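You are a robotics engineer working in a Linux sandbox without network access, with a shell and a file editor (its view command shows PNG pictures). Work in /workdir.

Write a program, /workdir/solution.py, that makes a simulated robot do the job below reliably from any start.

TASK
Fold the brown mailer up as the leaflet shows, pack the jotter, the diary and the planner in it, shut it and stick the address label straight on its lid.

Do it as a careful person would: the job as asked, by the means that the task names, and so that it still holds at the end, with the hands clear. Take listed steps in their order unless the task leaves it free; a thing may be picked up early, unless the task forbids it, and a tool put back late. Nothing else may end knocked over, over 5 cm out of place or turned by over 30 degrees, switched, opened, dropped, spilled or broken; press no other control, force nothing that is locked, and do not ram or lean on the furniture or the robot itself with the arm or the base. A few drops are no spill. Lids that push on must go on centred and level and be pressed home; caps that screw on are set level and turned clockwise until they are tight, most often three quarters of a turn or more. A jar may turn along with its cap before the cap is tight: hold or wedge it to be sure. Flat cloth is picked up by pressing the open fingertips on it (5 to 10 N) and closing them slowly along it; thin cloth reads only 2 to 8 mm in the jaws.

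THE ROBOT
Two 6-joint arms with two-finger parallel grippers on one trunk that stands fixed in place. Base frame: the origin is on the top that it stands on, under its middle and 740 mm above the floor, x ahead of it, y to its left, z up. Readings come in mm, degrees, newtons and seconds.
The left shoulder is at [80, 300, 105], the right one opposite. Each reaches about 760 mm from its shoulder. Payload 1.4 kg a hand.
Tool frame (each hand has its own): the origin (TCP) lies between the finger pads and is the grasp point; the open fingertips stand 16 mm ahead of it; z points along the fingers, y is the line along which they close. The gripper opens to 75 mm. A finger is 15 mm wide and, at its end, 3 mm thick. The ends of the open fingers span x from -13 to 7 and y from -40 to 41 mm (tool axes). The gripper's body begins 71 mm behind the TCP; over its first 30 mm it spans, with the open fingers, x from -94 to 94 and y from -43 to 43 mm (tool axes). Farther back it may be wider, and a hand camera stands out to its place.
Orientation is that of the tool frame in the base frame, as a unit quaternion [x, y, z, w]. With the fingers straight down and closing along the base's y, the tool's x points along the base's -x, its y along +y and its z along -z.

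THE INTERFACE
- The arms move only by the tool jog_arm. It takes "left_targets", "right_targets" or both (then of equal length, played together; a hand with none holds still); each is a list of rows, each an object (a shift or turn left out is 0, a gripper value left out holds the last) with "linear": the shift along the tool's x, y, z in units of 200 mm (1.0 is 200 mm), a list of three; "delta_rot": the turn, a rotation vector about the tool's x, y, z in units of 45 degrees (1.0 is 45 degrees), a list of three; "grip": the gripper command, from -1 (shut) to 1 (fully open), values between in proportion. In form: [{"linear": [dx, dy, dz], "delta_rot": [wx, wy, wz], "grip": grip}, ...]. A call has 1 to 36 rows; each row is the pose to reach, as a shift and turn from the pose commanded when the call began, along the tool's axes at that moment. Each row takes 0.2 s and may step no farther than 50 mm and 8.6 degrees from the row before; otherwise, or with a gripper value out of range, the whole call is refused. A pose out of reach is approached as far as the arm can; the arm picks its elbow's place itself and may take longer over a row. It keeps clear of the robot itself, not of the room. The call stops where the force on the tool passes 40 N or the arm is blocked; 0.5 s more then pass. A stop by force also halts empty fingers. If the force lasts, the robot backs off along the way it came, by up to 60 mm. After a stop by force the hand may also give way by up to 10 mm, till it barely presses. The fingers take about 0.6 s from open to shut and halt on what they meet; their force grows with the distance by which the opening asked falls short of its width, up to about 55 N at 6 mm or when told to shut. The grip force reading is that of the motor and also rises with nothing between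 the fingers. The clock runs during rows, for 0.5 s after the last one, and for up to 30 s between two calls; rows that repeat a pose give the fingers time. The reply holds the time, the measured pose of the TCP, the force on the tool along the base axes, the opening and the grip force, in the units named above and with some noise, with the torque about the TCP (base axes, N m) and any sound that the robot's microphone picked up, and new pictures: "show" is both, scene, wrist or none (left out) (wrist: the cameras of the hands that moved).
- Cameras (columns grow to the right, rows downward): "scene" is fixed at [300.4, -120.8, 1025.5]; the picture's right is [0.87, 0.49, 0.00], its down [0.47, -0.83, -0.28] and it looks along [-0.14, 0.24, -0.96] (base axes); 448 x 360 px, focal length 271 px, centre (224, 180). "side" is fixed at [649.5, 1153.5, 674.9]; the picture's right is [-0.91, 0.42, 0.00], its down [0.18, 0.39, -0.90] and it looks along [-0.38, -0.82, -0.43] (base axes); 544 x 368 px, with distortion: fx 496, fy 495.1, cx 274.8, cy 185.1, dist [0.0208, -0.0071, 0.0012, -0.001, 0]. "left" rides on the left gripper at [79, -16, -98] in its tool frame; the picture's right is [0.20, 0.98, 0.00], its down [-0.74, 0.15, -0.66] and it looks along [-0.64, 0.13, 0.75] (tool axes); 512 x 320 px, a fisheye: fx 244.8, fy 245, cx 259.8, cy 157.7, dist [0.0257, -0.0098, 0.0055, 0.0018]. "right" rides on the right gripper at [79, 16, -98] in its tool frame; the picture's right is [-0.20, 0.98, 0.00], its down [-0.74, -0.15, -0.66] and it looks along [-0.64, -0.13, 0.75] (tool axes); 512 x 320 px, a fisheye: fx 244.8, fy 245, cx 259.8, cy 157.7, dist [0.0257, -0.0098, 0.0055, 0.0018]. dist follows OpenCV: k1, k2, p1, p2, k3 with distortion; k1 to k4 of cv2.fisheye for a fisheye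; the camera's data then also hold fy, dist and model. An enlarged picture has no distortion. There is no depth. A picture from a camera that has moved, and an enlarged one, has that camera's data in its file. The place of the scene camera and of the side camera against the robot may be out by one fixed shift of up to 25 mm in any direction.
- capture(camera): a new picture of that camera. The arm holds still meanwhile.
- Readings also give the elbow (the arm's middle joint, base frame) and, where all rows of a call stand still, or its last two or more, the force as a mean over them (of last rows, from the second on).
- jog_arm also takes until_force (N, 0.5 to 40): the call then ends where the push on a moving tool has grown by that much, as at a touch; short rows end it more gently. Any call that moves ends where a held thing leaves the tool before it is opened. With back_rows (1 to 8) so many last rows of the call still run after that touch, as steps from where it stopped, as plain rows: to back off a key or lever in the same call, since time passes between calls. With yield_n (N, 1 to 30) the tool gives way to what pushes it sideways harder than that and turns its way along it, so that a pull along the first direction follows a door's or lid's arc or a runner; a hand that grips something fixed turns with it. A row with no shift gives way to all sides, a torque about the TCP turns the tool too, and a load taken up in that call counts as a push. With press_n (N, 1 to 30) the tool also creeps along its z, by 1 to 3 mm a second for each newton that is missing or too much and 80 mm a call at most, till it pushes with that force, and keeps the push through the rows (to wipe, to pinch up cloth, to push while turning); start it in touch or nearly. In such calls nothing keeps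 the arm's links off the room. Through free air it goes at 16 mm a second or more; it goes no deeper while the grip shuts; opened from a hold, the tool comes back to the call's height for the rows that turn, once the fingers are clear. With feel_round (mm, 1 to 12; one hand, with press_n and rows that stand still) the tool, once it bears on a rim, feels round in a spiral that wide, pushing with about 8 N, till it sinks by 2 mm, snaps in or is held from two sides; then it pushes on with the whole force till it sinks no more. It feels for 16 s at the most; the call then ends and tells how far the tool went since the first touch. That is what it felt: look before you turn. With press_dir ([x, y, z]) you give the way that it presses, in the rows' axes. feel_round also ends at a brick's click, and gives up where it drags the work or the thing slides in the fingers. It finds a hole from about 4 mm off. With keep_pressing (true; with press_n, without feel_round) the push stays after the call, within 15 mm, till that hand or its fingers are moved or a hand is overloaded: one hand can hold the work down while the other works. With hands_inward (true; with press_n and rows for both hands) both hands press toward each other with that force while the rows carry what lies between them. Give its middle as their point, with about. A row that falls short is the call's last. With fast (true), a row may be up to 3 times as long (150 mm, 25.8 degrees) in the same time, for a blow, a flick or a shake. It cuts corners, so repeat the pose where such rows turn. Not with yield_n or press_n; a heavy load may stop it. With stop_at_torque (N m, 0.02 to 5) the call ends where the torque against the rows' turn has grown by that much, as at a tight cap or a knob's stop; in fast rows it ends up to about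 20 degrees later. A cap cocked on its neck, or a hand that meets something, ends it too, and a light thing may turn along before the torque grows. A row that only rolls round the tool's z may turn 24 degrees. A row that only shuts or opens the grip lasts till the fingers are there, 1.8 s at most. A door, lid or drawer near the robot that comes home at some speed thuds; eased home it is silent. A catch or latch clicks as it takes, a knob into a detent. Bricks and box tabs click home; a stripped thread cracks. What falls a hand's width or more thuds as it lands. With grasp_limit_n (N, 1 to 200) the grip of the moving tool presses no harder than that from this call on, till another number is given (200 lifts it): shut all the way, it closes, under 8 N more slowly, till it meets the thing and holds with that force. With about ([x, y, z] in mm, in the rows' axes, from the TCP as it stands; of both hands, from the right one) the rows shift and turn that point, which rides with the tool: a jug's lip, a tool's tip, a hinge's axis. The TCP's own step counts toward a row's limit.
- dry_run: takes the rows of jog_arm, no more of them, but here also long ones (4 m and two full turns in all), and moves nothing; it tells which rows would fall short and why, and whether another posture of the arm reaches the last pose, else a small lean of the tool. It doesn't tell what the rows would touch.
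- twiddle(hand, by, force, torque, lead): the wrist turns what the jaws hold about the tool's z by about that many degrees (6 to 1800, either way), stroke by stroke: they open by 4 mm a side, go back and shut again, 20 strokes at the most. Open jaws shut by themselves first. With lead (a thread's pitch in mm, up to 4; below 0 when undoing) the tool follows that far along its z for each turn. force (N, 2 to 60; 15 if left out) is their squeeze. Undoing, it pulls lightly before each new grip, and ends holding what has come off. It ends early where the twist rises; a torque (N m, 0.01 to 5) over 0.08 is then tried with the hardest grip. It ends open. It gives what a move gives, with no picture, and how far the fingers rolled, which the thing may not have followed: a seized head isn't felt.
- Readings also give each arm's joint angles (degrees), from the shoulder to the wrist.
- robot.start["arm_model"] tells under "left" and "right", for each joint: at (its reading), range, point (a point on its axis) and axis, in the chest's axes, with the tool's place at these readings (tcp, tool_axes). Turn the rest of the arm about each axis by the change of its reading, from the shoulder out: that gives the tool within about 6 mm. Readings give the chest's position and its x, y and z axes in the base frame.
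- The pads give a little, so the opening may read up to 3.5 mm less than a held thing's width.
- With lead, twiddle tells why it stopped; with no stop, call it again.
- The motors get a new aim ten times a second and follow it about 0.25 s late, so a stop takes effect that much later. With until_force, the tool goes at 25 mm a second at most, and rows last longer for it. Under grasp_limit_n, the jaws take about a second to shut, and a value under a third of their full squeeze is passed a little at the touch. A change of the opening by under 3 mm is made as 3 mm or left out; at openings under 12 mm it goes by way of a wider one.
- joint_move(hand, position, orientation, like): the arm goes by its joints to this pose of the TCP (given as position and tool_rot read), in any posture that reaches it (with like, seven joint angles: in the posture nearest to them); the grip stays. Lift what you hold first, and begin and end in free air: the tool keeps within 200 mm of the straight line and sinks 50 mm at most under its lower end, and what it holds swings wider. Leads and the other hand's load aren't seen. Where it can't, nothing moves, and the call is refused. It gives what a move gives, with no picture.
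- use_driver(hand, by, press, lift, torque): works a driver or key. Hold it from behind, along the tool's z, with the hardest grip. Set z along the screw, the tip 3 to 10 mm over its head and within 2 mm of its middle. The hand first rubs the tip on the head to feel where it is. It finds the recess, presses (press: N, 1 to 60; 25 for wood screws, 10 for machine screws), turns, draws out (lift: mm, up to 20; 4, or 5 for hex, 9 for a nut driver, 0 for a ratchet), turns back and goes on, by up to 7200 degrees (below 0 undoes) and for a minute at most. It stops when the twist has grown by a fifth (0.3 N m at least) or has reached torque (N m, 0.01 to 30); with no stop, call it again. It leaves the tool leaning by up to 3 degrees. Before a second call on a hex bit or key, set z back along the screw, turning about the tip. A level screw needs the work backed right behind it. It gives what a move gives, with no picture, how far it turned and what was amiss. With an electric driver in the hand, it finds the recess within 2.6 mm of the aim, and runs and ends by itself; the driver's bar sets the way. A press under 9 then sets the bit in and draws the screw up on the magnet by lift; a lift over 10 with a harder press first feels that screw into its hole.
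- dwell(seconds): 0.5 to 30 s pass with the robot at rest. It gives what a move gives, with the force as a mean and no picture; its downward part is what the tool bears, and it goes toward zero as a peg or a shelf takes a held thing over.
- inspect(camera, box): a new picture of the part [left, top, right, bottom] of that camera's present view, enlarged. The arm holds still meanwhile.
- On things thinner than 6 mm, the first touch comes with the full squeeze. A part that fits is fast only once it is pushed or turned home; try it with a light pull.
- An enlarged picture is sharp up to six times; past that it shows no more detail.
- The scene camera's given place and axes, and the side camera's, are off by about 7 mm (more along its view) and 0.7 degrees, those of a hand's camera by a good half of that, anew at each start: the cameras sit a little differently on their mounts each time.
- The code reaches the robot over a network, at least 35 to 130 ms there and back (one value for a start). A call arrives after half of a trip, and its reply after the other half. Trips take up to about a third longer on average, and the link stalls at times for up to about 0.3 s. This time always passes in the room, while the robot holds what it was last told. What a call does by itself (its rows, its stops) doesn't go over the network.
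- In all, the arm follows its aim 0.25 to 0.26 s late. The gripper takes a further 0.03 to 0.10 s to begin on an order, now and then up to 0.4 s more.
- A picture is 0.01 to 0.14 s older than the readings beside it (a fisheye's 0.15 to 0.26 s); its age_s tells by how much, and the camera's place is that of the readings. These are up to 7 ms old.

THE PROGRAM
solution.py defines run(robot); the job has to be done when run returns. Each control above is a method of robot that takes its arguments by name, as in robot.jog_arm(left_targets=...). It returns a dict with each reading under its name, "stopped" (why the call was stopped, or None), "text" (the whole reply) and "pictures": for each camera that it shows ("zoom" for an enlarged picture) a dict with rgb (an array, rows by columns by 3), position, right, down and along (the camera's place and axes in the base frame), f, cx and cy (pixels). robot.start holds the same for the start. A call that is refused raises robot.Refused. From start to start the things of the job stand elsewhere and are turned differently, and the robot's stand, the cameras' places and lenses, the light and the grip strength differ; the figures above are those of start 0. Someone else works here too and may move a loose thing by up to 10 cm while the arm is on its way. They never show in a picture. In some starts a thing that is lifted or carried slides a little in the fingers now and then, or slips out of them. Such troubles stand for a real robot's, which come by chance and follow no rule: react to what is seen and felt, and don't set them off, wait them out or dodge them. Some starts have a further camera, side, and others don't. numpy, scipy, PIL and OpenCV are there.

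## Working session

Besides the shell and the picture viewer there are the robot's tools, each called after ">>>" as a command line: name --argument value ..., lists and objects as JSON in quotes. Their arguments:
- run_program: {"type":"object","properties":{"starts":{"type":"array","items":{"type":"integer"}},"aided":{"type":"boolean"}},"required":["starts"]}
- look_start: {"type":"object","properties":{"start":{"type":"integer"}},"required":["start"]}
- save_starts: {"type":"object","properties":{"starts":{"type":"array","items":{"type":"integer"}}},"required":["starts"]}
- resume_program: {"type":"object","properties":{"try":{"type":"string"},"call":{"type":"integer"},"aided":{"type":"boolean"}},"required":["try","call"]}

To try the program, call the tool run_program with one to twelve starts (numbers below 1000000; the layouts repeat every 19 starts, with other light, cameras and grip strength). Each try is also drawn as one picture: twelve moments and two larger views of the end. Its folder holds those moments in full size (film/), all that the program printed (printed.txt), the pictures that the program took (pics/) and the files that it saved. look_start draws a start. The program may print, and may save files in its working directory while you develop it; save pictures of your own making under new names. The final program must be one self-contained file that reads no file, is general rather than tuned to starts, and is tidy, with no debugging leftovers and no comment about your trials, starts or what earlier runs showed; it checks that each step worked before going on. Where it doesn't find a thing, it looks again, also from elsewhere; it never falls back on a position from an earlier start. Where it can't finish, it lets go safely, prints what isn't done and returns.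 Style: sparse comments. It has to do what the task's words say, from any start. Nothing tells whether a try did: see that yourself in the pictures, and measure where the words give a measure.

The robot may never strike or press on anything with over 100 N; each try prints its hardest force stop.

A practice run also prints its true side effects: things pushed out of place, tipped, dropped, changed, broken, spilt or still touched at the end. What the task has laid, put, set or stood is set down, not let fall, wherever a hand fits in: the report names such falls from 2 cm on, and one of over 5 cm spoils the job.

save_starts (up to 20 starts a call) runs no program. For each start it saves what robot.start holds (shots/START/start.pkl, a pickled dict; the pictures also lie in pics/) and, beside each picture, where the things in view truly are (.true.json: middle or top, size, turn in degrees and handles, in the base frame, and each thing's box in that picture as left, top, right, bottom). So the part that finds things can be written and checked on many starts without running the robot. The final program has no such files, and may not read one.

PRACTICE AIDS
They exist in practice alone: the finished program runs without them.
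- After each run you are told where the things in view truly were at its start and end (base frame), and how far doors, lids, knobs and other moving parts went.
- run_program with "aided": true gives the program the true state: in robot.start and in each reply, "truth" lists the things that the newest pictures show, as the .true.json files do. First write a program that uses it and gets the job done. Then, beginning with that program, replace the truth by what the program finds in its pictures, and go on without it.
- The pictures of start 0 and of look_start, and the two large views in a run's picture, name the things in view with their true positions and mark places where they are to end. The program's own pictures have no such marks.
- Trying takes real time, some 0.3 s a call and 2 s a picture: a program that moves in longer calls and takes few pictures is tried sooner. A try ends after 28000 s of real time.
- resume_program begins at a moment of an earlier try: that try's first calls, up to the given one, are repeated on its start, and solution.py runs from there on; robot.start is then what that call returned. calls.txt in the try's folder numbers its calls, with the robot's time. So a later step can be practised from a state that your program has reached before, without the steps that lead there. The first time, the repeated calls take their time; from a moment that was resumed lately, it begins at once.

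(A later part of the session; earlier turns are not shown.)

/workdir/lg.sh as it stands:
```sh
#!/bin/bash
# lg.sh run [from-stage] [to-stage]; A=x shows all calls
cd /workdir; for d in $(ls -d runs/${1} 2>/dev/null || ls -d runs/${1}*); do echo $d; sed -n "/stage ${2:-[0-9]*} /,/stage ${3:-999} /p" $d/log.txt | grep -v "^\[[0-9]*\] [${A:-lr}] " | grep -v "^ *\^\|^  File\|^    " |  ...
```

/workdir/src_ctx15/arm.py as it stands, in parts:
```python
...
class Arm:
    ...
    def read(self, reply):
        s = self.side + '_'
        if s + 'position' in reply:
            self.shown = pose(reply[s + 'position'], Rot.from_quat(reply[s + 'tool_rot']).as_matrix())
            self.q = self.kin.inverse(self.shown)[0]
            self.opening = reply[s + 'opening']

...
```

```bash
cd /workdir && sed -n 1,330p src/job.py
```

```text
SIGN = {1: '+', -1: '-'}
LOCKED = {'outer': 90, 'top': 81, 'inner': 98, 'front ear': 90, 'back ear': 90}
PACKING_PLACE = flat_pose(275, 80, -155)
LABEL_PLACE = flat_pose(0, 0, 180, 65.5)


def panel(M, name, **folds):
    return panel_poses(M, folds)[name]


def level(M):
    return flat_pose(*M[:2, 3], yaw_of(M))


def label_pinch(az, dip, height=0.0):
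    return tip_at((33, -18, height), toward(az, 90 - dip, 90), (-2, 0, 10))


def pinching(G):
    return [shift(G @ pose((0, 0, -33)), (0, 0, 8)), G @ pose((0, 0, -28)), G]


def laying(L, az):
    """The hand above the label's place, down on it, and drawn out from under it."""
    G, ahead = L @ label_pinch(az, 28, 9), L[:3, :3] @ rot(EZ, az) @ EX
    return [shift(G, reach * ahead + (0, 0, up)) for reach, up in ((2, 30), (2, 0), (-28, 3))]


class Job(Rig):
    def __init__(self, robot):
        super().__init__(robot)
        self.M, self.folds, self.creases, self.filled, self.view = None, {}, set(), False, None
        self.edge, self.books, self.drawn, self.clutter, self.label, self.pinch, self.slid = None, {}, [], [], None, None, None
        self.hold, self.held, self.jaws, self.borne = None, None, 60, 0

    def solids(self, low=True, mailer=True):
        """What the arms keep clear of: the post, the leaflet stands, the bench's other things and the work itself."""
        I, edge = np.eye(4), self.edge or 420
        out = [post((0, 0), 30, 1500), post((0, 0), 48, 100), block(pose((-72, 0, 0), rot(EY, -25)), (-400, 0), (-900, 900), -40, 400),
               block(I, (edge - 215 if self.edge else 130, edge - 185), (-900, -338), 0, 205)]
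        if low:
            out += [block(I, (-400, edge), (-900, 900), -40, 0), block(I, (-400, edge), (-900, -170), 0, 35)]
        if self.label is None:
            out.append(block(I, (-400, edge), (390, 900), 0, 80))
        else:
            out.append(block(self.label, (-103, 17), FEEDER[2:], -75, 0))
        out += [block(T, (-27, 27), (-43, 43), 0, 16) for T in self.books.values()] + [post(p, 22, 36) for p in self.clutter]
        if mailer and self.M is not None:
            out += [prism(T, PANELS[name][3], 0, CARD) for name, T in panel_poses(self.M, self.folds).items()]
        return out

    def room(self, arm, path, opening, low=True, mailer=False):
        """How far a path keeps from the joints' limits and from the solids."""
        q, margin = arm.solve(path)
        return min(2 * margin.min(), arm.clearance(q, self.solids(low, mailer), opening, alone=not low).min())

    def rest(self, arm):
        G = pose((470, 540, 190), toward(30, 35)) if arm is self.left else pose((500, -270, 190), toward(4, 35))
        if gap(arm.T, G)[0] > 25:
            arm.travel(G)

    def wait(self, seconds):
        self.call('dwell', seconds=seconds)

    def picture(self, border):
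        view = self.eyes.scene(np.vstack([apply(T, CORNERS[name]) for name, T in panel_poses(self.M, self.folds).items()]), border)
        view.card = card_mask(view, self.M, self.folds, self.filled)
        return view

    def look(self, *free, far=False, tilted=False):
        """Finds the mailer anew, from farther and with the arms out of the way if need be. The creases named may have turned far."""
        loose = {**dict.fromkeys(free, 12), **dict.fromkeys(sorted(self.creases - set(free)), 3)}
        loose, fits = {name: spread for name, spread in loose.items() if name in self.creases}, []

        def fit(wide):
            slack = ((60, 60) if wide else (15, 15)) + ((2, 2, 3) if tilted else (0, 0, 0)) + (15 if wide else 6,)
            view = self.picture(130 if wide else 25)
            return *fit_mailer(view, self.M if tilted else level(self.M), self.folds, slack, loose), view

        for wide in (far, True, True):
            fits.append(fit(wide))
            if fits[-1][0] < 0.2:
                break
            for arm in self.arms if wide else ():
                if not arm.bears:
                    self.rest(arm)
        best = min(fits, key=lambda found: found[0])
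        if best[0] > (0.45 if self.left.bears else 0.35):
            raise Trouble('the mailer does not look as it should')
        _, self.M, self.folds, self.view = best
        if far or best is not fits[0]:
            _, self.M, self.folds, self.view = fit(False)
        if 'lid' in self.creases:
            self.folds['lid'] = np.clip(self.folds['lid'], -13, 3)
        if self.left.bears:
            self.left.goal = shift(self.left.goal, (self.left.T - self.left.goal)[:3, 3] * (1, 1, 0))

    def in_place(self):
        """Whether the mailer still lies where it was seen."""
        view = self.picture(40)
        miss, (less, M, _) = misfit(view, self.M, self.folds), fit_mailer(view, self.M, self.folds, (15, 15, 0, 0, 0, 6), {})
        self.note('in place', miss * 100, less * 100, gap(M, self.M)[0])
        return miss < 0.4 and (miss < less + 0.05 or gap(M, self.M)[0] < 9)

    def approach(self, arm, place, width):
        """Takes the hand to place(), and follows if the mailer is moved meanwhile."""
        for _ in range(4):
            arm.travel(arm.eased(place()), width)
            if self.in_place():
                return
            self.rest(arm)
            self.look(far=True)
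        raise Trouble('the mailer does not stay in place')

    def survey(self):
        """Finds the blank, then learns from it how far the arms and cameras are out."""
        for _ in range(3):
            self.rest(self.left)
            self.find_blank()
            if self.calibrate():
                return
        raise Trouble('the blank is not to be seen')

    def calibrate(self):
        """False if the blank was not seen well, or was moved meanwhile."""
        eyes = self.eyes
        view = eyes.scene(apply(self.M, [(x, y, 0) for x in (-297, 124) for y in (-236, 236)]), 10)
        M = self.M
        scene = refine(view, lambda u: (nudged(view.T, u * SCENE_ERRORS), M, {}), np.zeros(6), (12, 8, 4, 3))[1]
        sights, u = [], np.zeros(43)
        for arm in self.arms:
            for G in eyes.viewpoints(arm, M[:3, 3], 8):
                try:
                    arm.travel(G)
                except Trouble:
                    continue
                seen = eyes.hand(arm)

                def state(v):
                    return nudged(seen.T, v * (15, 15, 15, 4, 4, 4)), M, {}

                edges = refine(seen, state, align(seen, state, 6))[1]
                if edges.good > max(70, 0.7 * edges.expected):
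                    sights.append(edges)
            self.rest(arm)
        M, before = self.M, refine(view, lambda u: (view.T, M @ flat_pose(*u * 9), {}), np.zeros(3))[0] * 9
        view = self.picture(10)
        _, after, _ = fit_mailer(view, M, {}, (15, 15, 0, 0, 0, 6), {})
        self.note('moved', gap(after, M @ flat_pose(*before)), misfit(view, after, {}) * 100)
        if max(gap(after, M @ flat_pose(*before))) > 2.5 or misfit(view, after, {}) > 0.2 or len(sights) < 8:
            return False
        u, self.M = eyes.adjust(M, scene, sights, u)
        for arm in self.arms:
            arm.goal = arm.T
        for e in sights:
            e.view.T = eyes.camera(e.view.arm, e.view.q)
        self.edge = eyes.table_edge([e.view for e in sights])
        self.note('calibration', len(sights), self.edge)
        return True

    def find_blank(self):
        view = self.eyes.scene()
        best = None
        for yaw in (-25, 0, 25):
            def state(u):
                return view.T, flat_pose(*(vec(230, 170, yaw) + u * (80, 80, 20))), {}
            u, edges = refine(view, state, align(view, state, 3, (10, 4)), (6, 4))
            if best is None or edges.good > best[0]:
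                best = edges.good, state(u)[1]
        self.M = best[1]

    def spot(self, view, name, near, reach, least):
        return spot_book(view, name, near, reach, least, [T for other, T in self.books.items() if other != name])

    def find_book(self, name):
        """Looks over the whole bench: from above, then through each hand."""
        def views():
            yield self.eyes.scene([(x, y, 0) for x in (-40, 390) for y in (-520, 160)])
            for arm in self.arms:
                self.rest(arm)
            yield self.eyes.scene()
            yield from self.eyes.peer(self.right, [(self.edge - 60, -380, 0), (200, -200, 0), (70, -130, 0)])
            self.rest(self.right)
            yield from self.eyes.peer(self.left, [(260, 100, 0), (70, 120, 0)])

        for view in views():
            T = self.spot(view, name, flat_pose(170, -90, 0), 440, 0.35)
            self.note('find', name, spot_book.score, self.book_error(name, T))
            if T is not None and -70 < T[0, 3] < self.edge + 20:
                self.books[name] = T
                return
        raise Trouble(f'the {name} is not to be seen')

    def book_grasp(self, name, berth, arms):
        """An arm and its pose across the book, upright and central if that may be. None if no hand fits."""
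        T, ways = self.books.pop(name), []
        for arm, az, lean, along in product(arms, (90, -90), (0, 15, -15, 30, -30), (0, 18, -18)):
            G = T @ tip_at((0, along, 3 + abs(lean) / 10), toward(az, lean))
            room = self.room(arm, [G, arm.eased(shift(G, (0, 0, 60)))], 75, False, self.filled)
            cost = 25 * (lean != 0) + abs(lean) / 3 + abs(along) / 4 + abs(arm.solve(G)[0][5]) / 30 + 45 * (arm is self.left)
            if room > berth:
                ways.append((min(room, 14) * 3 - cost, arm, G))
        self.books[name] = T
        return max(ways, key=lambda way: way[0])[1:] if ways else None

    def draw_out(self, name):
        """Where no fingers fit beside the book, their tips on its cover draw it into the open."""
        T, ways = self.books.pop(name), []
        fixtures, clutter = [post((0, 0), 50, 20)] + self.feet, [post(p, 30, 36) for p in self.clutter + [(0, 0)]]
        if self.filled:
            clutter.append(block(self.M, (-70, 70), (-108, 108), 0, 66))
        for aside in (0, 30, -30, 60, -60, 90, -90):
            way = 80 * rot(EZ, aside) @ unit(vec(200, -60, 0) - T[:3, 3])
            if T[0, 3] + way[0] > self.edge - 25:
                continue
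            swept = np.vstack([moved(shift(T, t * way), BOOK_BALLS) for t in (0.5, 0.75, 1)])
            free = min(solid_gaps(fixtures, swept[:len(BOOK_BALLS)]).min(), 3 * solid_gaps(clutter, swept).min())
            for arm, y, az, (lean, roll) in product(self.arms, (0, -22, 22, -33, 33), range(0, 360, 30), [(0, 0), *product((25, 45), (0, 90, -90))]):
                G = tip_at(apply(T, (0, y, BOOK[2] + 2 + lean / 8)), toward(az, lean, roll))
                path = [arm.eased(shift(G, (0, 0, 30)))] + [shift(G, t * way) for t in np.linspace(0, 1, 5)]
                if arm.solve(path)[1].min() > 1:
                    room = self.room(arm, path, 14, False, self.filled)
                    cost = abs(y) / 8 + abs(aside) / 10 + lean / 3 + 10 * sum(np.all(gap(G, P) < vec(15, 35)) for P in self.drawn)
                    ways.append((min(room, 12) + 2 * min(room - 5, 0) + min(free, 0) - cost, arm, [G, shift(G, way)]))
        self.books[name] = T
        if not ways:
            raise Trouble(f'the {name} is out of reach')
        _, arm, path = max(ways, key=lambda way: way[0])
        self.drawn.append(path[0])
        self.rest(arm.other)
        with suppress(Trouble):
            self.stroke(arm, path, 14, 6)
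            self.books[name] = shift(T, 0.8 * (path[1] - path[0])[:3, 3])

    def view_book(self, name):
        was = self.books[name]
        arm = self.right if was[1, 3] < 40 else self.left
        self.rest(arm.other)
        for view in self.eyes.peer(arm, [was[:3, 3]]):
            T = self.spot(view, name, was, 90, 0.45)
            self.note('view', name, spot_book.score, self.book_error(name, T))
            self.books[name] = was if T is None else T

    def sight_book(self, name, berth):
        """Brings a hand over the book, and makes sure through its camera that the book is still there."""
        doubt, unseen = 0, []
        for _ in range(12):
            if name not in self.books:
                self.find_book(name)
            grasp = self.book_grasp(name, berth + doubt, self.arms)
            if not grasp:
                self.view_book(name)
                if not self.book_grasp(name, berth + doubt, self.arms):
                    self.draw_out(name)
                continue
            arm, G = grasp
            self.rest(arm.other)
            arm.travel(arm.eased(shift(G, (0, 0, 60))), 75)
            was = self.books.pop(name)
            T = self.spot(self.eyes.hand(arm), name, was, 130, 0.55)
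            self.note('sight', name, spot_book.score, T is not None and (inv(was) @ T)[:2, 3], self.book_error(name, T))
            if T is None:  # the hand's camera may be dazzled: a place where the book has been found again counts
                T = next((P for P in unseen if gap(was, P)[0] < 22), None)
                unseen.append(was)
            if T is not None:
                self.books[name] = T @ flat_pose(0, 0, 180 * round(yaw_of(inv(was) @ T) / 180))
                grasp = self.book_grasp(name, berth, [arm])
                if gap(was, T)[0] < 30:
                    if grasp:
                        return grasp
                    doubt += 5
        raise Trouble(f'the {name} is not to be found under the hand')

    def carry_path(self, arm, G, end, height, approach):
        """A low way over the table that keeps its distance and rises to the height; the last stretch comes along the approach, unturned."""
        turn = (arm.solve(end)[0] - arm.solve(G)[0]) @ (arm.kin.sign[0], 0, 0, 0, 0, arm.kin.sign[2])
        turn += wrap(yaw_of(end @ inv(G)) - turn)
        first, last, solids, ways = G[:2, 3], end[:2, 3] - approach, self.solids() + [post(p, 22, 90) for p in self.clutter], []
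        for via in [(first + last) / 2] + [vec(x, y) for x in (140, 190, 240, 290) for y in range(-330, 151, 80)]:
            legs = np.linalg.norm(via - first), np.linalg.norm(last - via)
            path = [arm.eased(pose((*p, 19 + np.interp(np.linalg.norm(p - end[:2, 3]), (200, 300), (height, 45))), rot(EZ, turn * t) @ G[:3, :3]))
                    for p, t in ((first, 0), (via, legs[0] / (sum(legs) + 1)), (last, 1), (end[:2, 3], 1))]
            q, margin = arm.solve(stepped(path[:3], 25, 12))
            room = np.minimum(arm.clearance(q, solids, BOOK[0]), 25)
            ways.append((min(margin.min(), 3) * 50 + room.min() * 20 + room.mean() * 10 - sum(legs), path))
        return max(ways, key=lambda way: way[0])[1]

    def carry_book(self, name, arm, G, target, height, approach=(0, 0), ready=lambda: True):
        """False if the book was missed, lost on the way, or brought back."""
        hold = inv(self.books.pop(name)) @ G
        end = max((target @ flat_pose(0, 0, a) @ hold for a in (0, 180)),
                  key=lambda P: min(self.room(arm, [P, arm.eased(shift(P, (0, 0, height)))], 60, False), 14) - abs(arm.solve(P)[0][5]) / 30)
        arm.travel(arm.eased(shift(G, (0, 0, 45))))
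        path = [G]
        try:
            arm.line(G, step=6)
            if arm.T[2, 3] < G[2, 3] + 6 and abs(arm.grip(0) - BOOK[0]) < 5:
                arm.load, arm.bears = moved(inv(hold), BOOK_BALLS), True
                path += stepped([G, *self.carry_path(arm, G, end, height, approach)], 15, 6)
                arm.follow(path[1:], hold=1)
                arm.settle()
                if not ready():
                    raise Trouble('the place has moved')
                arm.line(end, step=7)
                if arm.opening > 45:
                    self.books[name] = target
        except Trouble:
            if arm.bears and arm.opening > 45:
                arm.back_along(path)
        arm.load, arm.bears = arm.load[:0], False
        arm.grip(60 if name in self.books else min(75, arm.opening + 15))
        arm.line(arm.eased(shift(arm.goal, (0, 0, max(0, height + 19 - arm.goal[2, 3])))))
        return name in self.books

    def park(self, name):
        """Lays the book aside, at the right; the left hand passes on what only it can reach."""
        spot = flat_pose(self.edge - 48, -226 - 96 * list(COVERS).index(name), 0)
        for berth in (9, 9, 15, 15, 15, 15):
            arm, G = self.sight_book(name, berth)
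            if self.carry_book(name, arm, G, spot if arm is self.right else flat_pose(210, -50, 45), 45) and arm is self.right:
                return
        raise Trouble(f'the {name} cannot be moved')

    def find_clutter(self):
        """Something small and dark may stand where the books are carried."""
        middle = flat_pose(self.edge - 150, -275, 0, 17)

        def views():
            self.right.travel(pose((290, 30, 170), toward(55, 25)))
```

```bash
cd /workdir && sed -n 800,1012p src/job.py
```

```text
        for _ in range(4):
            self.swing_lid()
            self.folds.update(lid=91, tuck=88)
            self.creases.clear()
            self.rest(self.left)
            self.look()
            lid = self.lid_angle()
            self.note('lid', lid)
            if lid > 83:
                return
            self.folds.update(lid=lid, tuck=76)
            if lid < 30:
                self.take_front(1, 0, 89)
                self.set_for_closing()
                self.look()
        raise Trouble('the lid does not stay shut')

    def lid_angle(self):
        """Seen through the right hand's camera, from low down."""
        views = list(self.eyes.peer(self.right, [self.M[:3, 3] + (0, 0, 60)], (66, 76), 10))
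        self.rest(self.right)
        fits = [fit_mailer(view, self.M, {**self.folds, 'lid': lid}, (3, 3, 1.5, 0, 0, 1), {'lid': 12}) for view in views for lid in (91, 65, 10)]
        if not fits:
            raise Trouble('the lid is not to be seen')
        return min(fits, key=lambda fit: fit[0])[2]['lid']

    def find_label(self):
        arm = self.left

        def views():
            bench = [(x, y, 75) for x in (-40, 390) for y in (370, 700)]
            for G in pose((330, 170, 210), toward(-25, 30)), pose((420, 250, 190), toward(-8, 30)):
                arm.travel(G)
                yield self.eyes.scene(bench, margin=25)
            yield from self.eyes.peer(arm, [(250, 500, 75), (120, 580, 75)])

        for view in views():
            T = spot_label(view, flat_pose(190, 560, 0, 75), 210, 60, [FEEDER], 0.5)
            if T is not None:
                self.label = T
                closer = spot_label(self.eyes.scene([T[:3, 3]], 90), T, 12, 6, [FEEDER], 0.5)
                self.label = T if closer is None else closer
                self.note('label', spot_label.score, self.label_error())
                return
        raise Trouble('the label is not to be seen')

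    def label_grasp(self):
        """A pinch of the label's free corner, flat and square if that may be: the fingers' azimuth and dip, and their opening."""
        def worth(az, dip, width):
            G = self.label @ label_pinch(az, dip)
            return min(self.room(self.left, [*pinching(G), shift(G, (0, 0, 70))], width), 4) * 10 - dip - 2 * abs(az - 87)

        return max(((az, dip, 24 + dip ** 2 / 170) for az in (85, 90) for dip in range(10, 62, 3)), key=lambda p: worth(*p))

    def turn_box(self):
        """Pushes the shut box round to where the left hand can lay the label on it."""
        self.find_label()
        arm, az = self.left, self.label_grasp()[0]

        def turned(a):
            return level(self.M) @ hinge(vec(0, -113 * np.sign(a), 0), EZ, a)

        def worth(a):
            q, margin = arm.solve(laying(turned(a) @ LABEL_PLACE, az))
            return min(2 * margin.min(), arm.clearance(q, self.solids(True, False), 12).min() + 10, 20) - abs(a) / 5

        for _ in range(5):
            self.look()
            turn = max(range(-60, 61, 3), key=worth)
            self.note('turn', turn, worth(turn), worth(0))
            if worth(0) > worth(turn) - 4:
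                return
            places = [level(self.M) @ flat_pose(16, 0, 0)] + [turned(a) for a in np.linspace(0, turn + 3 * np.sign(turn), 8)]
            ways = [[T @ tip_at((64, np.sign(turn) * 80, 45), toward(180, 12, roll)) for T in places] for roll in (90, 135, 180, -135, -90)]
            path = max(ways, key=lambda way: self.room(arm, way + [shift(way[-1], (0, 0, 45))], 0))
            arm.travel(arm.eased(shift(path[0], (0, 0, 45))), 0)
            arm.line(*path, step=8, hold=2)
            self.M = places[-1]
            away = shift(path[-1], 14 * self.M[:3, 0])
            arm.line(away, arm.eased(shift(away, (0, 0, 50))))

    def pinch_label(self):
        arm, sure = self.left, False
        for _ in range(4):
            was, (self.pinch, dip, width) = self.label, self.label_grasp()
            G = was @ label_pinch(self.pinch, dip)
            self.note('pinch', self.pinch, dip)
            arm.travel(shift(G, (0, 0, 70)), width)
            T = spot_label(self.eyes.hand(arm), was, 30, 12, [FEEDER], 0.4)
            self.note('label close', spot_label.score, T is not None and where(inv(was) @ T))
            if sure or T is not None and gap(was, T)[0] < 21:
                arm.travel(pinching(G)[0])
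                arm.line(*pinching(G)[1:], step=8)
                arm.settle()
                arm.grip(0)
                arm.line(shift(G, (0, 0, 20)), step=3)
                return arm.line(shift(G, 20 * was[:3, 0] + (0, 0, 70)), step=5)
            self.find_label()
            sure = gap(was, self.label)[0] < 6
        raise Trouble('the label is not to be found under the hand')

    def held_label(self):
        """Where the label lies against its proper place in the left hand, or None if it is not seen there."""
        near = self.left.T @ inv(label_pinch(self.pinch, 0))
        T = spot_label(self.eyes.scene([near[:3, 3]], 90), near, 14, 12, [], 0.3)
        self.note('held label', spot_label.score, T is not None and where(inv(near) @ T))
        if T is not None:
            return inv(near) @ T if np.any(gap(near, T) > vec(9, 3.5)) else np.eye(4)

    def fetch_label(self):
        """Brings the label over the lid."""
        arm = self.left
        for _ in range(3):
            if self.pinch is None:
                self.pinch_label()
            self.look()
            self.approach(arm, lambda: level(self.M) @ LABEL_PLACE @ label_pinch(self.pinch, 28, 45), None)
            arm.settle()
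            self.slid = self.held_label()
            if self.slid is not None:
                return
            self.find_label()
            self.pinch = None
        raise Trouble('the label does not come off its feeder')

    def dab(self, arm, P, **how):
        arm.line(arm.goal, shift(P, (0, 0, 7)), shift(P, (0, 0, 1)), step=8)
        arm.follow([arm.goal] * 6, press_n=5, **how)
        arm.told = arm.shown

    def lay_label(self):
        """The right fingertips hold the label down while the left finger slides out from under it."""
        arm, other, L = self.left, self.right, level(self.M) @ LABEL_PLACE
        if self.pinch is None:
            return
        above, G, clear = laying(L @ inv(self.slid), self.pinch)
        arm.line(above)
        arm.settle()
        arm.line(G, step=4)
        ways = [tip_at(apply(L, (-12, 12, 0)), toward(a, lean, roll)) for a in range(60, 151, 15) for lean in (15, 30) for roll in (0, 45)]
        P = max(ways, key=lambda P: self.room(other, [P, P @ pose((0, 0, -35))], 0))
        other.travel(P @ pose((0, 0, -40)), 0)
        self.dab(other, P, keep_pressing=True)
        self.pinch = None
        with suppress(Trouble):
            arm.line(shift(G, (0, 0, 3)), width=12, hold=3)
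            arm.line(clear, step=3)
        with suppress(Trouble):
            arm.line(shift(arm.goal, (0, 0, 40)))
        other.line(shift(P, (0, 0, 30)))
        self.rest(other)
        self.rest(arm)

    def press_label(self):
        self.look()
        L = level(self.M) @ LABEL_PLACE
        places = [apply(L, (x, y * (-1) ** i, 0)) for i, x in enumerate(np.linspace(-34, 34, 5)) for y in (24, 8, -8, -24)]
        ways = [(arm, [tip_at(p, toward(az, lean)) for p in places]) for lean in (0, 15, 30) for arm in self.arms for az in range(-90, 91, 30)]
        arm, spots = max(ways, key=lambda way: min(self.room(way[0], way[1] + [shift(P, (0, 0, 35)) for P in way[1]], 0, False), 12))
        arm.travel(shift(spots[0], (0, 0, 35)), 0)
        for P in spots:
            self.dab(arm, P)
            arm.goal = shift(P, (0, 0, 7))
        arm.line(shift(arm.goal, (0, 0, 35)))

    def check_label(self):
        for arm in self.arms:
            self.rest(arm)
        self.look()
        L = level(self.M) @ LABEL_PLACE
        T = spot_label(self.view, L, 40, 30, [], 0.25)
        self.note('stuck', spot_label.score, T is not None and where(inv(L) @ T))
        if T is None or np.any(gap(L, T) > vec(25, 8)):
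            raise Trouble('the label does not lie straight on the lid')

    def free(self, arm):
        arm.bears, arm.load = False, arm.load[:0]
        with suppress(Trouble):
            arm.grip(min(75, arm.opening + 20))
            arm.withdraw(40)
        with suppress(Trouble):
            self.rest(arm)

    def attempt(self, step, *args):
        """After a trouble the hands are freed, except one that still holds the mailer or the label, and the step begins anew."""
        for tries_left in (2, 1, 0):
            try:
                return step(*args)
            except Trouble as trouble:
                self.note('TROUBLE', str(trouble)[:200])
                if not tries_left:
                    raise
            self.free(self.right)
            if not (self.pinch or self.left.bears and self.left.opening > 1):
                self.free(self.left)
            if self.edge:
                with suppress(Trouble):
                    self.look(far=True)

    def plan(self):
        """The parts of the job, each with its steps."""
        def side(s):
            return [(self.hold_for, s), (self.fold_ear, s, 'back'), (self.fold_ear, s, 'front'),
                    (self.raise_flap, s), (self.set_for_roll, s), (self.roll_side, s)]

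        return {
            'making room for the blank': [(self.survey,), (self.clear_table,)],
            'raising the front and back walls': [(self.raise_front,), (self.set_front,), (self.raise_back,)],
            'folding the side walls': side(-1) + side(1),
            'packing the books': [(self.set_for_packing,)] + [(self.pack, name, layer) for layer, name in enumerate(COVERS)],
            'shutting the lid': [(self.fold_tuck,), (self.fold_wing, 1), (self.fold_wing, -1), (self.set_for_closing,), (self.shut,)],
            'sticking the label on': [(self.turn_box,), (self.fetch_label,), (self.lay_label,), (self.press_label,), (self.check_label,)],
        }
```

View /workdir/runs/089_start171/film.png

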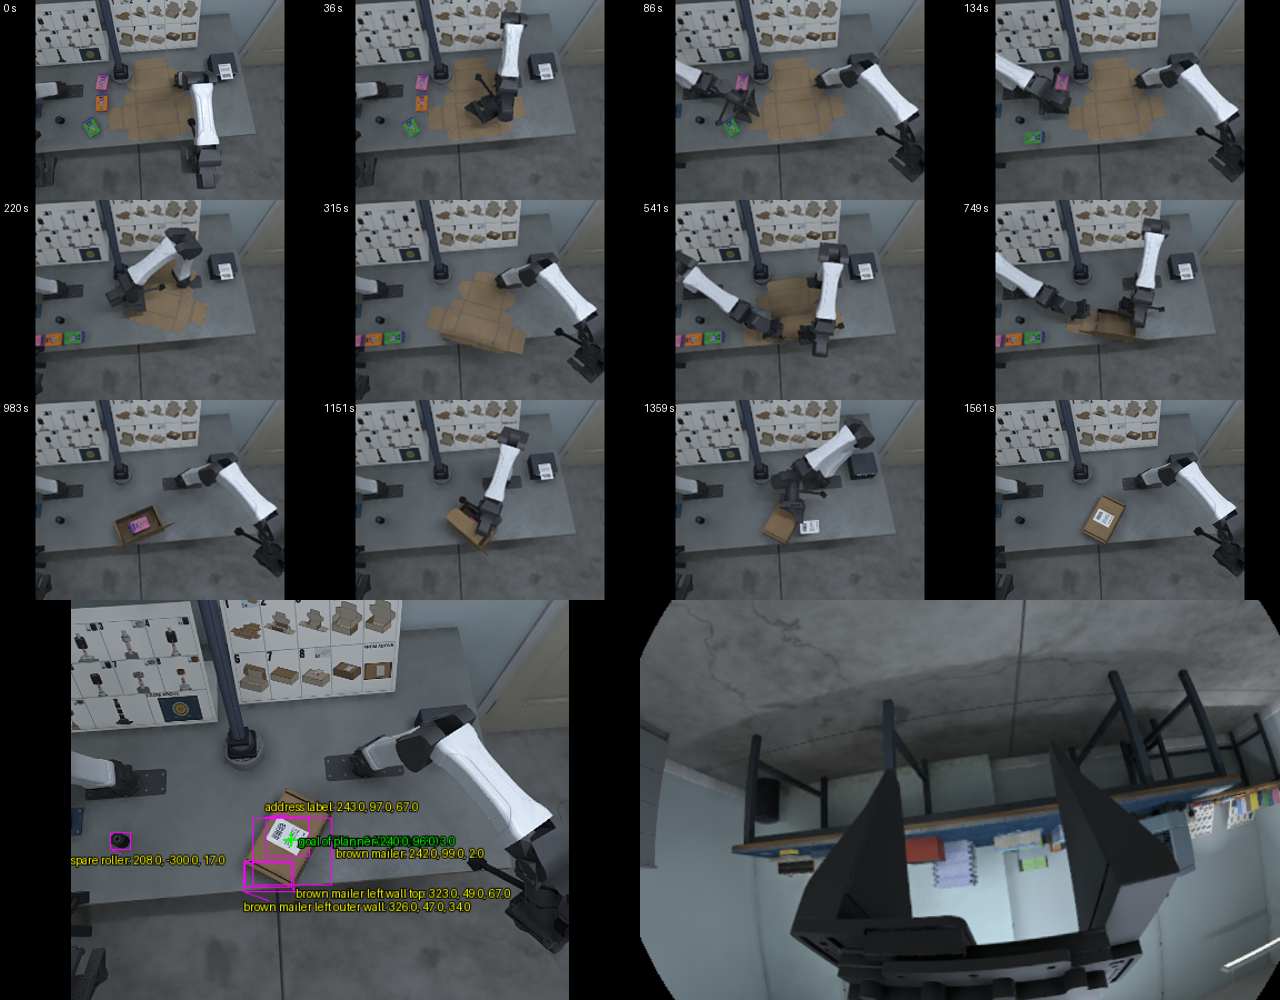

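View /workdir/runs/089_start171/pics/587_zoom.png

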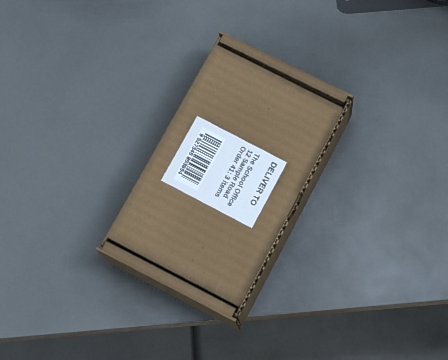

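```bash
cd /workdir && python3 - <<'E'
import glob,re,os
def sec(t):
    h,m,s=map(int,t.split(':'));return h*3600+m*60+s
for d in sorted(glob.glob('runs/08[5689]_start*')):
    f=d+'/log.txt'
    if not os.path.exists(f): continue
    txt=open(f).read()
    st=re.findall(r'stage (\d+) (\w+) (\d\d:\d\d:\d\d)',txt)
    if not st: continue
    T={int(a):sec(c) for a,b,c in st}
    last=re.findall(r'(\d\d:\d\d:\d\d)',txt)[-1]
    g=lambda a,b:(T[b]-T[a])%86400 if a in T and b in T else None
    print(d[5:], 'all',(sec(last)-T[min(T)])%86400,'| 25',g(25,26),'26',g(26,27),'27',g(27,28),'28',g(28,29),'29',g(29,30))
E
ls -la --time-style=full-iso runs/089_start171/ck.pkl; grep -n "" runs/089_start171/log.txt | sed -n '/stage 28/,+16p' | cut -c1-200 | head -5; nproc; uptime
```

```text
085_start104 all 987 | 25 41 26 12 27 16 28 28 29 54
085_start107 all 1074 | 25 44 26 17 27 19 28 25 29 53
085_start118 all 1057 | 25 40 26 13 27 15 28 26 29 43
085_start125 all 1003 | 25 41 26 13 27 16 28 25 29 50
085_start126 all 997 | 25 37 26 13 27 18 28 26 29 54
085_start128 all 956 | 25 38 26 12 27 16 28 26 29 43
085_start131 all 1027 | 25 43 26 12 27 17 28 24 29 47
085_start135 all 1032 | 25 37 26 14 27 17 28 29 29 44
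085_start57 all 1093 | 25 None 26 None 27 None 28 None 29 None
085_start61 all 1054 | 25 42 26 11 27 18 28 27 29 44
085_start63 all 1040 | 25 39 26 15 27 17 28 31 29 43
085_start72 all 1021 | 25 39 26 12 27 19 28 29 29 49
086_start140 all 984 | 25 39 26 13 27 20 28 27 29 40
086_start141 all 1038 | 25 39 26 9 27 15 28 26 29 52
086_start142 all 989 | 25 33 26 12 27 14 28 19 29 40
086_start143 all 953 | 25 40 26 18 27 17 28 23 29 46
086_start144 all 964 | 25 35 26 11 27 13 28 23 29 45
086_start146 all 933 | 25 None 26 None 27 None 28 None 29 None
086_start148 all 972 | 25 35 26 12 27 20 28 24 29 37
086_start149 all 978 | 25 38 26 13 27 15 28 28 29 47
086_start151 all 984 | 25 39 26 12 27 17 28 24 29 39
086_start153 all 983 | 25 36 26 15 27 15 28 25 29 39
086_start155 all 924 | 25 41 26 12 27 14 28 28 29 42
086_start57 all 1019 | 25 35 26 11 27 18 28 23 29 47
088_start156 all 1027 | 25 40 26 17 27 17 28 26 29 45
088_start157 all 991 | 25 39 26 10 27 17 28 30 29 40
088_start158 all 1023 | 25 36 26 16 27 16 28 21 29 39
088_start159 all 926 | 25 39 26 14 27 20 28 23 29 45
088_start160 all 1144 | 25 41 26 13 27 17 28 61 29 75
088_start161 all 978 | 25 41 26 11 27 17 28 27 29 47
088_start162 all 939 | 25 40 26 13 27 16 28 26 29 48
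088_start163 all 957 | 25 39 26 16 27 14 28 27 29 43
088_start164 all 686 | 25 None 26 None 27 None 28 None 29 None
088_start165 all 933 | 25 38 26 9 27 18 28 22 29 43
088_start166 all 908 | 25 38 26 11 27 14 28 41 29 65
088_start167 all 944 | 25 38 26 12 27 19 28 23 29 50
089_start168 all 1033 | 25 39 26 14 27 14 28 30 29 42
089_start169 all 1181 | 25 40 26 13 27 17 28 25 29 47
089_start170 all 1074 | 25 44 26 14 27 19 28 31 29 43
089_start171 all 21483 | 25 44 26 12 27 19 28 7057 29 None
089_start172 all 1066 | 25 41 26 16 27 17 28 29 29 43
089_start173 all 1036 | 25 40 26 12 27 16 28 25 29 52
089_start174 all 1060 | 25 43 26 11 27 17 28 31 29 46
089_start175 all 1113 | 25 46 26 12 27 15 28 28 29 46
089_start176 all 1023 | 25 45 26 13 27 25 28 29 29 60
089_start177 all 1056 | 25 37 26 11 27 16 28 25 29 44
089_start178 all 1002 | 25 41 26 10 27 20 28 25 29 45
089_start179 all 1179 | 25 44 26 12 27 18 28 28 29 48
-rw-r--r-- 1 agent agent 1317193 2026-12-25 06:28:49.625722979 +0000 runs/089_start171/ck.pkl
460:[455] #### stage 28 lay_label 00:28:45
461:[456] l 1364.9 [202, 94, 110] e [1, 0, 1] 1 F [-3, -2, 2] o 0.0 
462:[457] l 1367.1 [202, 94, 79] e [1, 0, 0] 1 F [0, 0, 2] o 0.0 
463:[458] r 1368.4 [499, -270, 190] e [-1, 0, 0] 0 F [1, 0, 1] o 0.0 
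464:[459] r 1373.3 [275, 87, 114] e [2, 0, 1] 0 F [0, 0, -1] o 0.0 
2
 06:31:21 up 18:28,  0 users,  load average: 0.07, 0.06, 0.01
```

```bash
cd /workdir && A=x W=200 ./lg.sh 089_start169 1 2 | sed -n 1,110p | cut -c1-150
```

```text
runs/089_start169
[44] stage 1 clear_table 00:12:39
[45] find jotter 0.63 (-1,-1,0) -1
[46] find diary 0.84 (2,3,0) 2
[47] find planner 0.61 (10,-1,0) -1
[48] r 110.7 [292, 29, 170] e [2, -1, 0] 0 F [3, 4, 2] o 75.1 
[49] clutter 0.10 [225.0, -365.0] None
[50] r 114.9 [176, -179, 136] e [-1, 0, 1] 0 F [1, 1, 1] o 75.1 
[51] clutter 1.07 [207.0, -287.0] [213.5, -296.5, 17.0]
[52] r 118.3 [283, -140, 78] e [-1, -1, -1] 1 F [-2, 0, 0] o 75.1 
[53] sight jotter 0.82 [-1.5, -2.5] (-2,-3,0) -1
[54] r 119.3 [287, -138, 64] e [1, 1, 0] 0 F [-2, 0, 0] o 75.1 
[55] r 121.5 [287, -138, 19] e [0, 1, 0] 0 F [3, 2, 1] o 75.1 
[56] r 123.1 [287, -139, 19] e [0, 1, 0] 0 F [-1, 0, 0] o 53.1 
[57] r 128.4 [303, -223, 63] e [0, 1, -1] 1 F [1, 1, 0] o 53.1 
[58] r 129.4 [303, -224, 63] e [0, 0, -1] 0 F [0, 0, -2] o 53.1 
[59] r 131.4 [303, -224, 21] e [0, 0, 2] 0 F [0, 0, -1] o 53.1 
[60] r 132.4 [303, -223, 21] e [0, 1, 2] 0 F [-1, 0, 0] o 60.0 
[61] r 133.6 [302, -224, 62] e [-1, 0, -2] 0 F [0, 0, -1] o 60.0 
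[62] r 134.7 [302, -224, 63] e [-1, 0, -1] 0 F [0, 0, -2] o 75.1 
[63] r 138.9 [166, -105, 83] e [1, 1, 4] 0 F [1, 1, 0] o 75.1 
[64] r 139.9 [164, -106, 78] e [-2, 0, -1] 0 F [2, 0, 1] o 75.1 
[65] sight diary 0.89 [-2.5, -2.5] (-1,0,0) -0
[66] r 141.1 [167, -110, 64] e [1, -1, 0] 0 F [1, 1, 2] o 75.1 
[67] r 143.3 [169, -110, 20] e [3, -1, 1] 0 F [0, 0, 2] o 75.1 
[68] r 144.9 [168, -111, 19] e [2, -2, 0] 0 F [1, 1, 0] o 53.1 
[69] r 150.2 [305, -321, 63] e [2, -1, -1] 0 F [-1, 0, 0] o 53.1 
[70] r 151.2 [303, -320, 63] e [0, 0, -1] 0 F [2, 0, -1] o 53.1 
[71] r 153.2 [303, -320, 20] e [0, 0, 1] 0 F [-3, 0, 4] o 53.1 
[72] r 154.2 [303, -320, 20] e [0, 0, 1] 0 F [-2, 0, 1] o 60.0 
[73] r 155.4 [302, -320, 64] e [-1, 0, 0] 0 F [0, 0, -2] o 60.0 
[74] r 156.5 [302, -320, 65] e [-1, 0, 1] 0 F [0, 0, -1] o 75.1 
[75] r 167.5 [164, -122, 86] e [160, 24, 7] 109 F [1, 2, 0] o 75.1 
[76] r 173.5 [4, -146, 78] e [0, 0, -1] 0 F [1, -2, 0] o 75.1 
[77] sight planner 0.82 [-101.2, -13.7] (5,3,0) 4
[78] r 182.6 [119, -120, 135] e [-57, 22, 32] 69 F [-2, 0, -1] o 75.1 
[79] r 186.0 [176, -141, 105] e [0, 0, 2] 1 F [2, -1, 0] o 75.1 
[80] view planner 0.37 False
[81] r 190.6 [176, -141, 105] e [0, 0, 1] 0 F [0, 1, 0] o 14.2 
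[82] r 199.8 [-37, -109, 213] e [-32, 134, 148] 62 F [0, 0, 1] o 14.2 
[83] r 202.8 [-6, -243, 67] e [-2, 0, 1] 0 F [0, 0, 0] o 14.2 
[84] r 204.2 [-5, -243, 38] e [0, 0, 2] 0 F [-1, 0, 2] o 14.2 
[85] r 208.2 [12, -182, 17] e [-3, -16, -18] 5 F [-3, -3, 8] o 13.9 
[86] ! 209.0 [13, -181, 18] e [1, 1, -34] 1 F [-2, -2, 2] o 13.9 {'right ': "row 1 (row 1: MEET the robot's body; short by 9.0 mm and 0.0 degrees)"}
[87] ! 209.8 [13, -181, 18] e [1, 2, -34] 1 F [-1, -2, 2] o 13.9 {'right ': "row 1 (row 1: MEET the robot's body; short by 22.0 mm and 1.0 degrees)"}
[88] r 211.1 [11, -201, 34] e [-2, -20, 15] 6 F [-8, -1, 19] o 73.7 
[89] ! 214.7 [11, -201, 34] e [-165, -59, -70] 132 F [-8, 0, 19] o 73.7 {'right ': "row 2 (row 2: MEET the robot's body; short by 6.0 mm and 3.0 degre
[90] ! 215.5 [11, -201, 34] e [-165, -59, -70] 132 F [-8, -1, 20] o 73.7 {'right ': "row 1 (row 1: MEET the robot's body; short by 13.0 mm and 7.0 deg
[91] ! 216.3 [11, -201, 34] e [-165, -59, -70] 132 F [-9, -1, 20] o 73.7 {'right ': "row 1 (row 1: MEET the robot's body; short by 11.0 mm and 5.0 deg
[92] ! 217.1 [11, -201, 34] e [-165, -59, -70] 132 F [-8, -1, 20] o 73.7 {'right ': "row 1 (row 1: MEET the robot's body; short by 10.0 mm and 5.0 deg
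[93] ! 217.9 [11, -201, 34] e [-165, -59, -70] 132 F [-8, -1, 19] o 73.7 {'right ': "row 1 (row 1: MEET the robot's body; short by 12.0 mm and 5.0 deg
[94] ! 218.7 [11, -201, 34] e [-165, -59, -70] 132 F [-6, -1, 20] o 73.7 {'right ': "row 1 (row 1: MEET the robot's body; short by 11.0 mm and 5.0 deg
[95] r 219.5 [11, -201, 34] e [0, 0, 0] 0 F [-8, -1, 19] o 73.7 
[96] ! 221.7 [11, -201, 34] e [-165, -59, -70] 132 F [-7, 0, 21] o 73.7 {'right ': "row 2 (row 2: MEET the robot's body; short by 7.0 mm and 3.0 degre
[97] ! 222.5 [11, -201, 34] e [-165, -59, -70] 132 F [-8, 0, 20] o 73.7 {'right ': "row 1 (row 1: MEET the robot's body; short by 14.0 mm and 8.0 degr
[98] ! 223.3 [11, -201, 34] e [-165, -59, -70] 132 F [-8, -1, 20] o 73.7 {'right ': "row 1 (row 1: MEET the robot's body; short by 11.0 mm and 6.0 deg
[99] ! 224.2 [11, -201, 34] e [-165, -59, -70] 132 F [-8, -1, 20] o 73.7 {'right ': "row 1 (row 1: MEET the robot's body; short by 10.0 mm and 6.0 deg
[100] ! 225.0 [11, -201, 34] e [-165, -59, -70] 132 F [-8, -1, 20] o 73.7 {'right ': "row 1 (row 1: MEET the robot's body; short by 12.0 mm and 6.0 de
[101] ! 225.9 [11, -201, 34] e [-165, -59, -70] 132 F [-8, 0, 20] o 73.7 {'right ': "row 1 (row 1: MEET the robot's body; short by 12.0 mm and 6.0 deg
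[102] r 226.7 [11, -201, 34] e [0, 0, 0] 0 F [-8, -1, 20] o 73.7 
[103] r 239.8 [155, -108, 168] e [-22, 34, 64] 126 F [1, -2, -3] o 75.1 
[104] r 245.7 [174, -108, 91] e [-3, 33, -12] 10 F [0, 2, 2] o 75.1 
[105] r 246.9 [174, -142, 105] e [-2, 0, 2] 1 F [-1, 0, -3] o 75.1 
[106] r 247.9 [176, -142, 104] e [0, 0, 0] 0 F [0, 0, 1] o 75.1 
[107] view planner 0.36 False
[108] r 253.0 [177, -142, 103] e [0, 0, -1] 0 F [0, 0, 0] o 13.9 
[109] r 261.1 [-11, -246, 66] e [2, 2, 0] 1 F [1, 0, 2] o 13.9 
[110] r 262.1 [-12, -248, 66] e [1, 0, 0] 0 F [1, 1, 0] o 13.9 
[111] r 263.5 [-13, -249, 35] e [0, -1, 0] 1 F [0, 0, 2] o 13.9 
[112] r 267.5 [11, -192, 32] e [5, -21, -3] 6 F [-1, -3, 7] o 13.6 
[113] ! 268.3 [10, -185, 33] e [-1, 7, -35] 1 F [0, -2, 1] o 13.9 {'right ': "row 1 (row 1: MEET the robot's body; short by 6.0 mm and 0.0 degrees)"}
```

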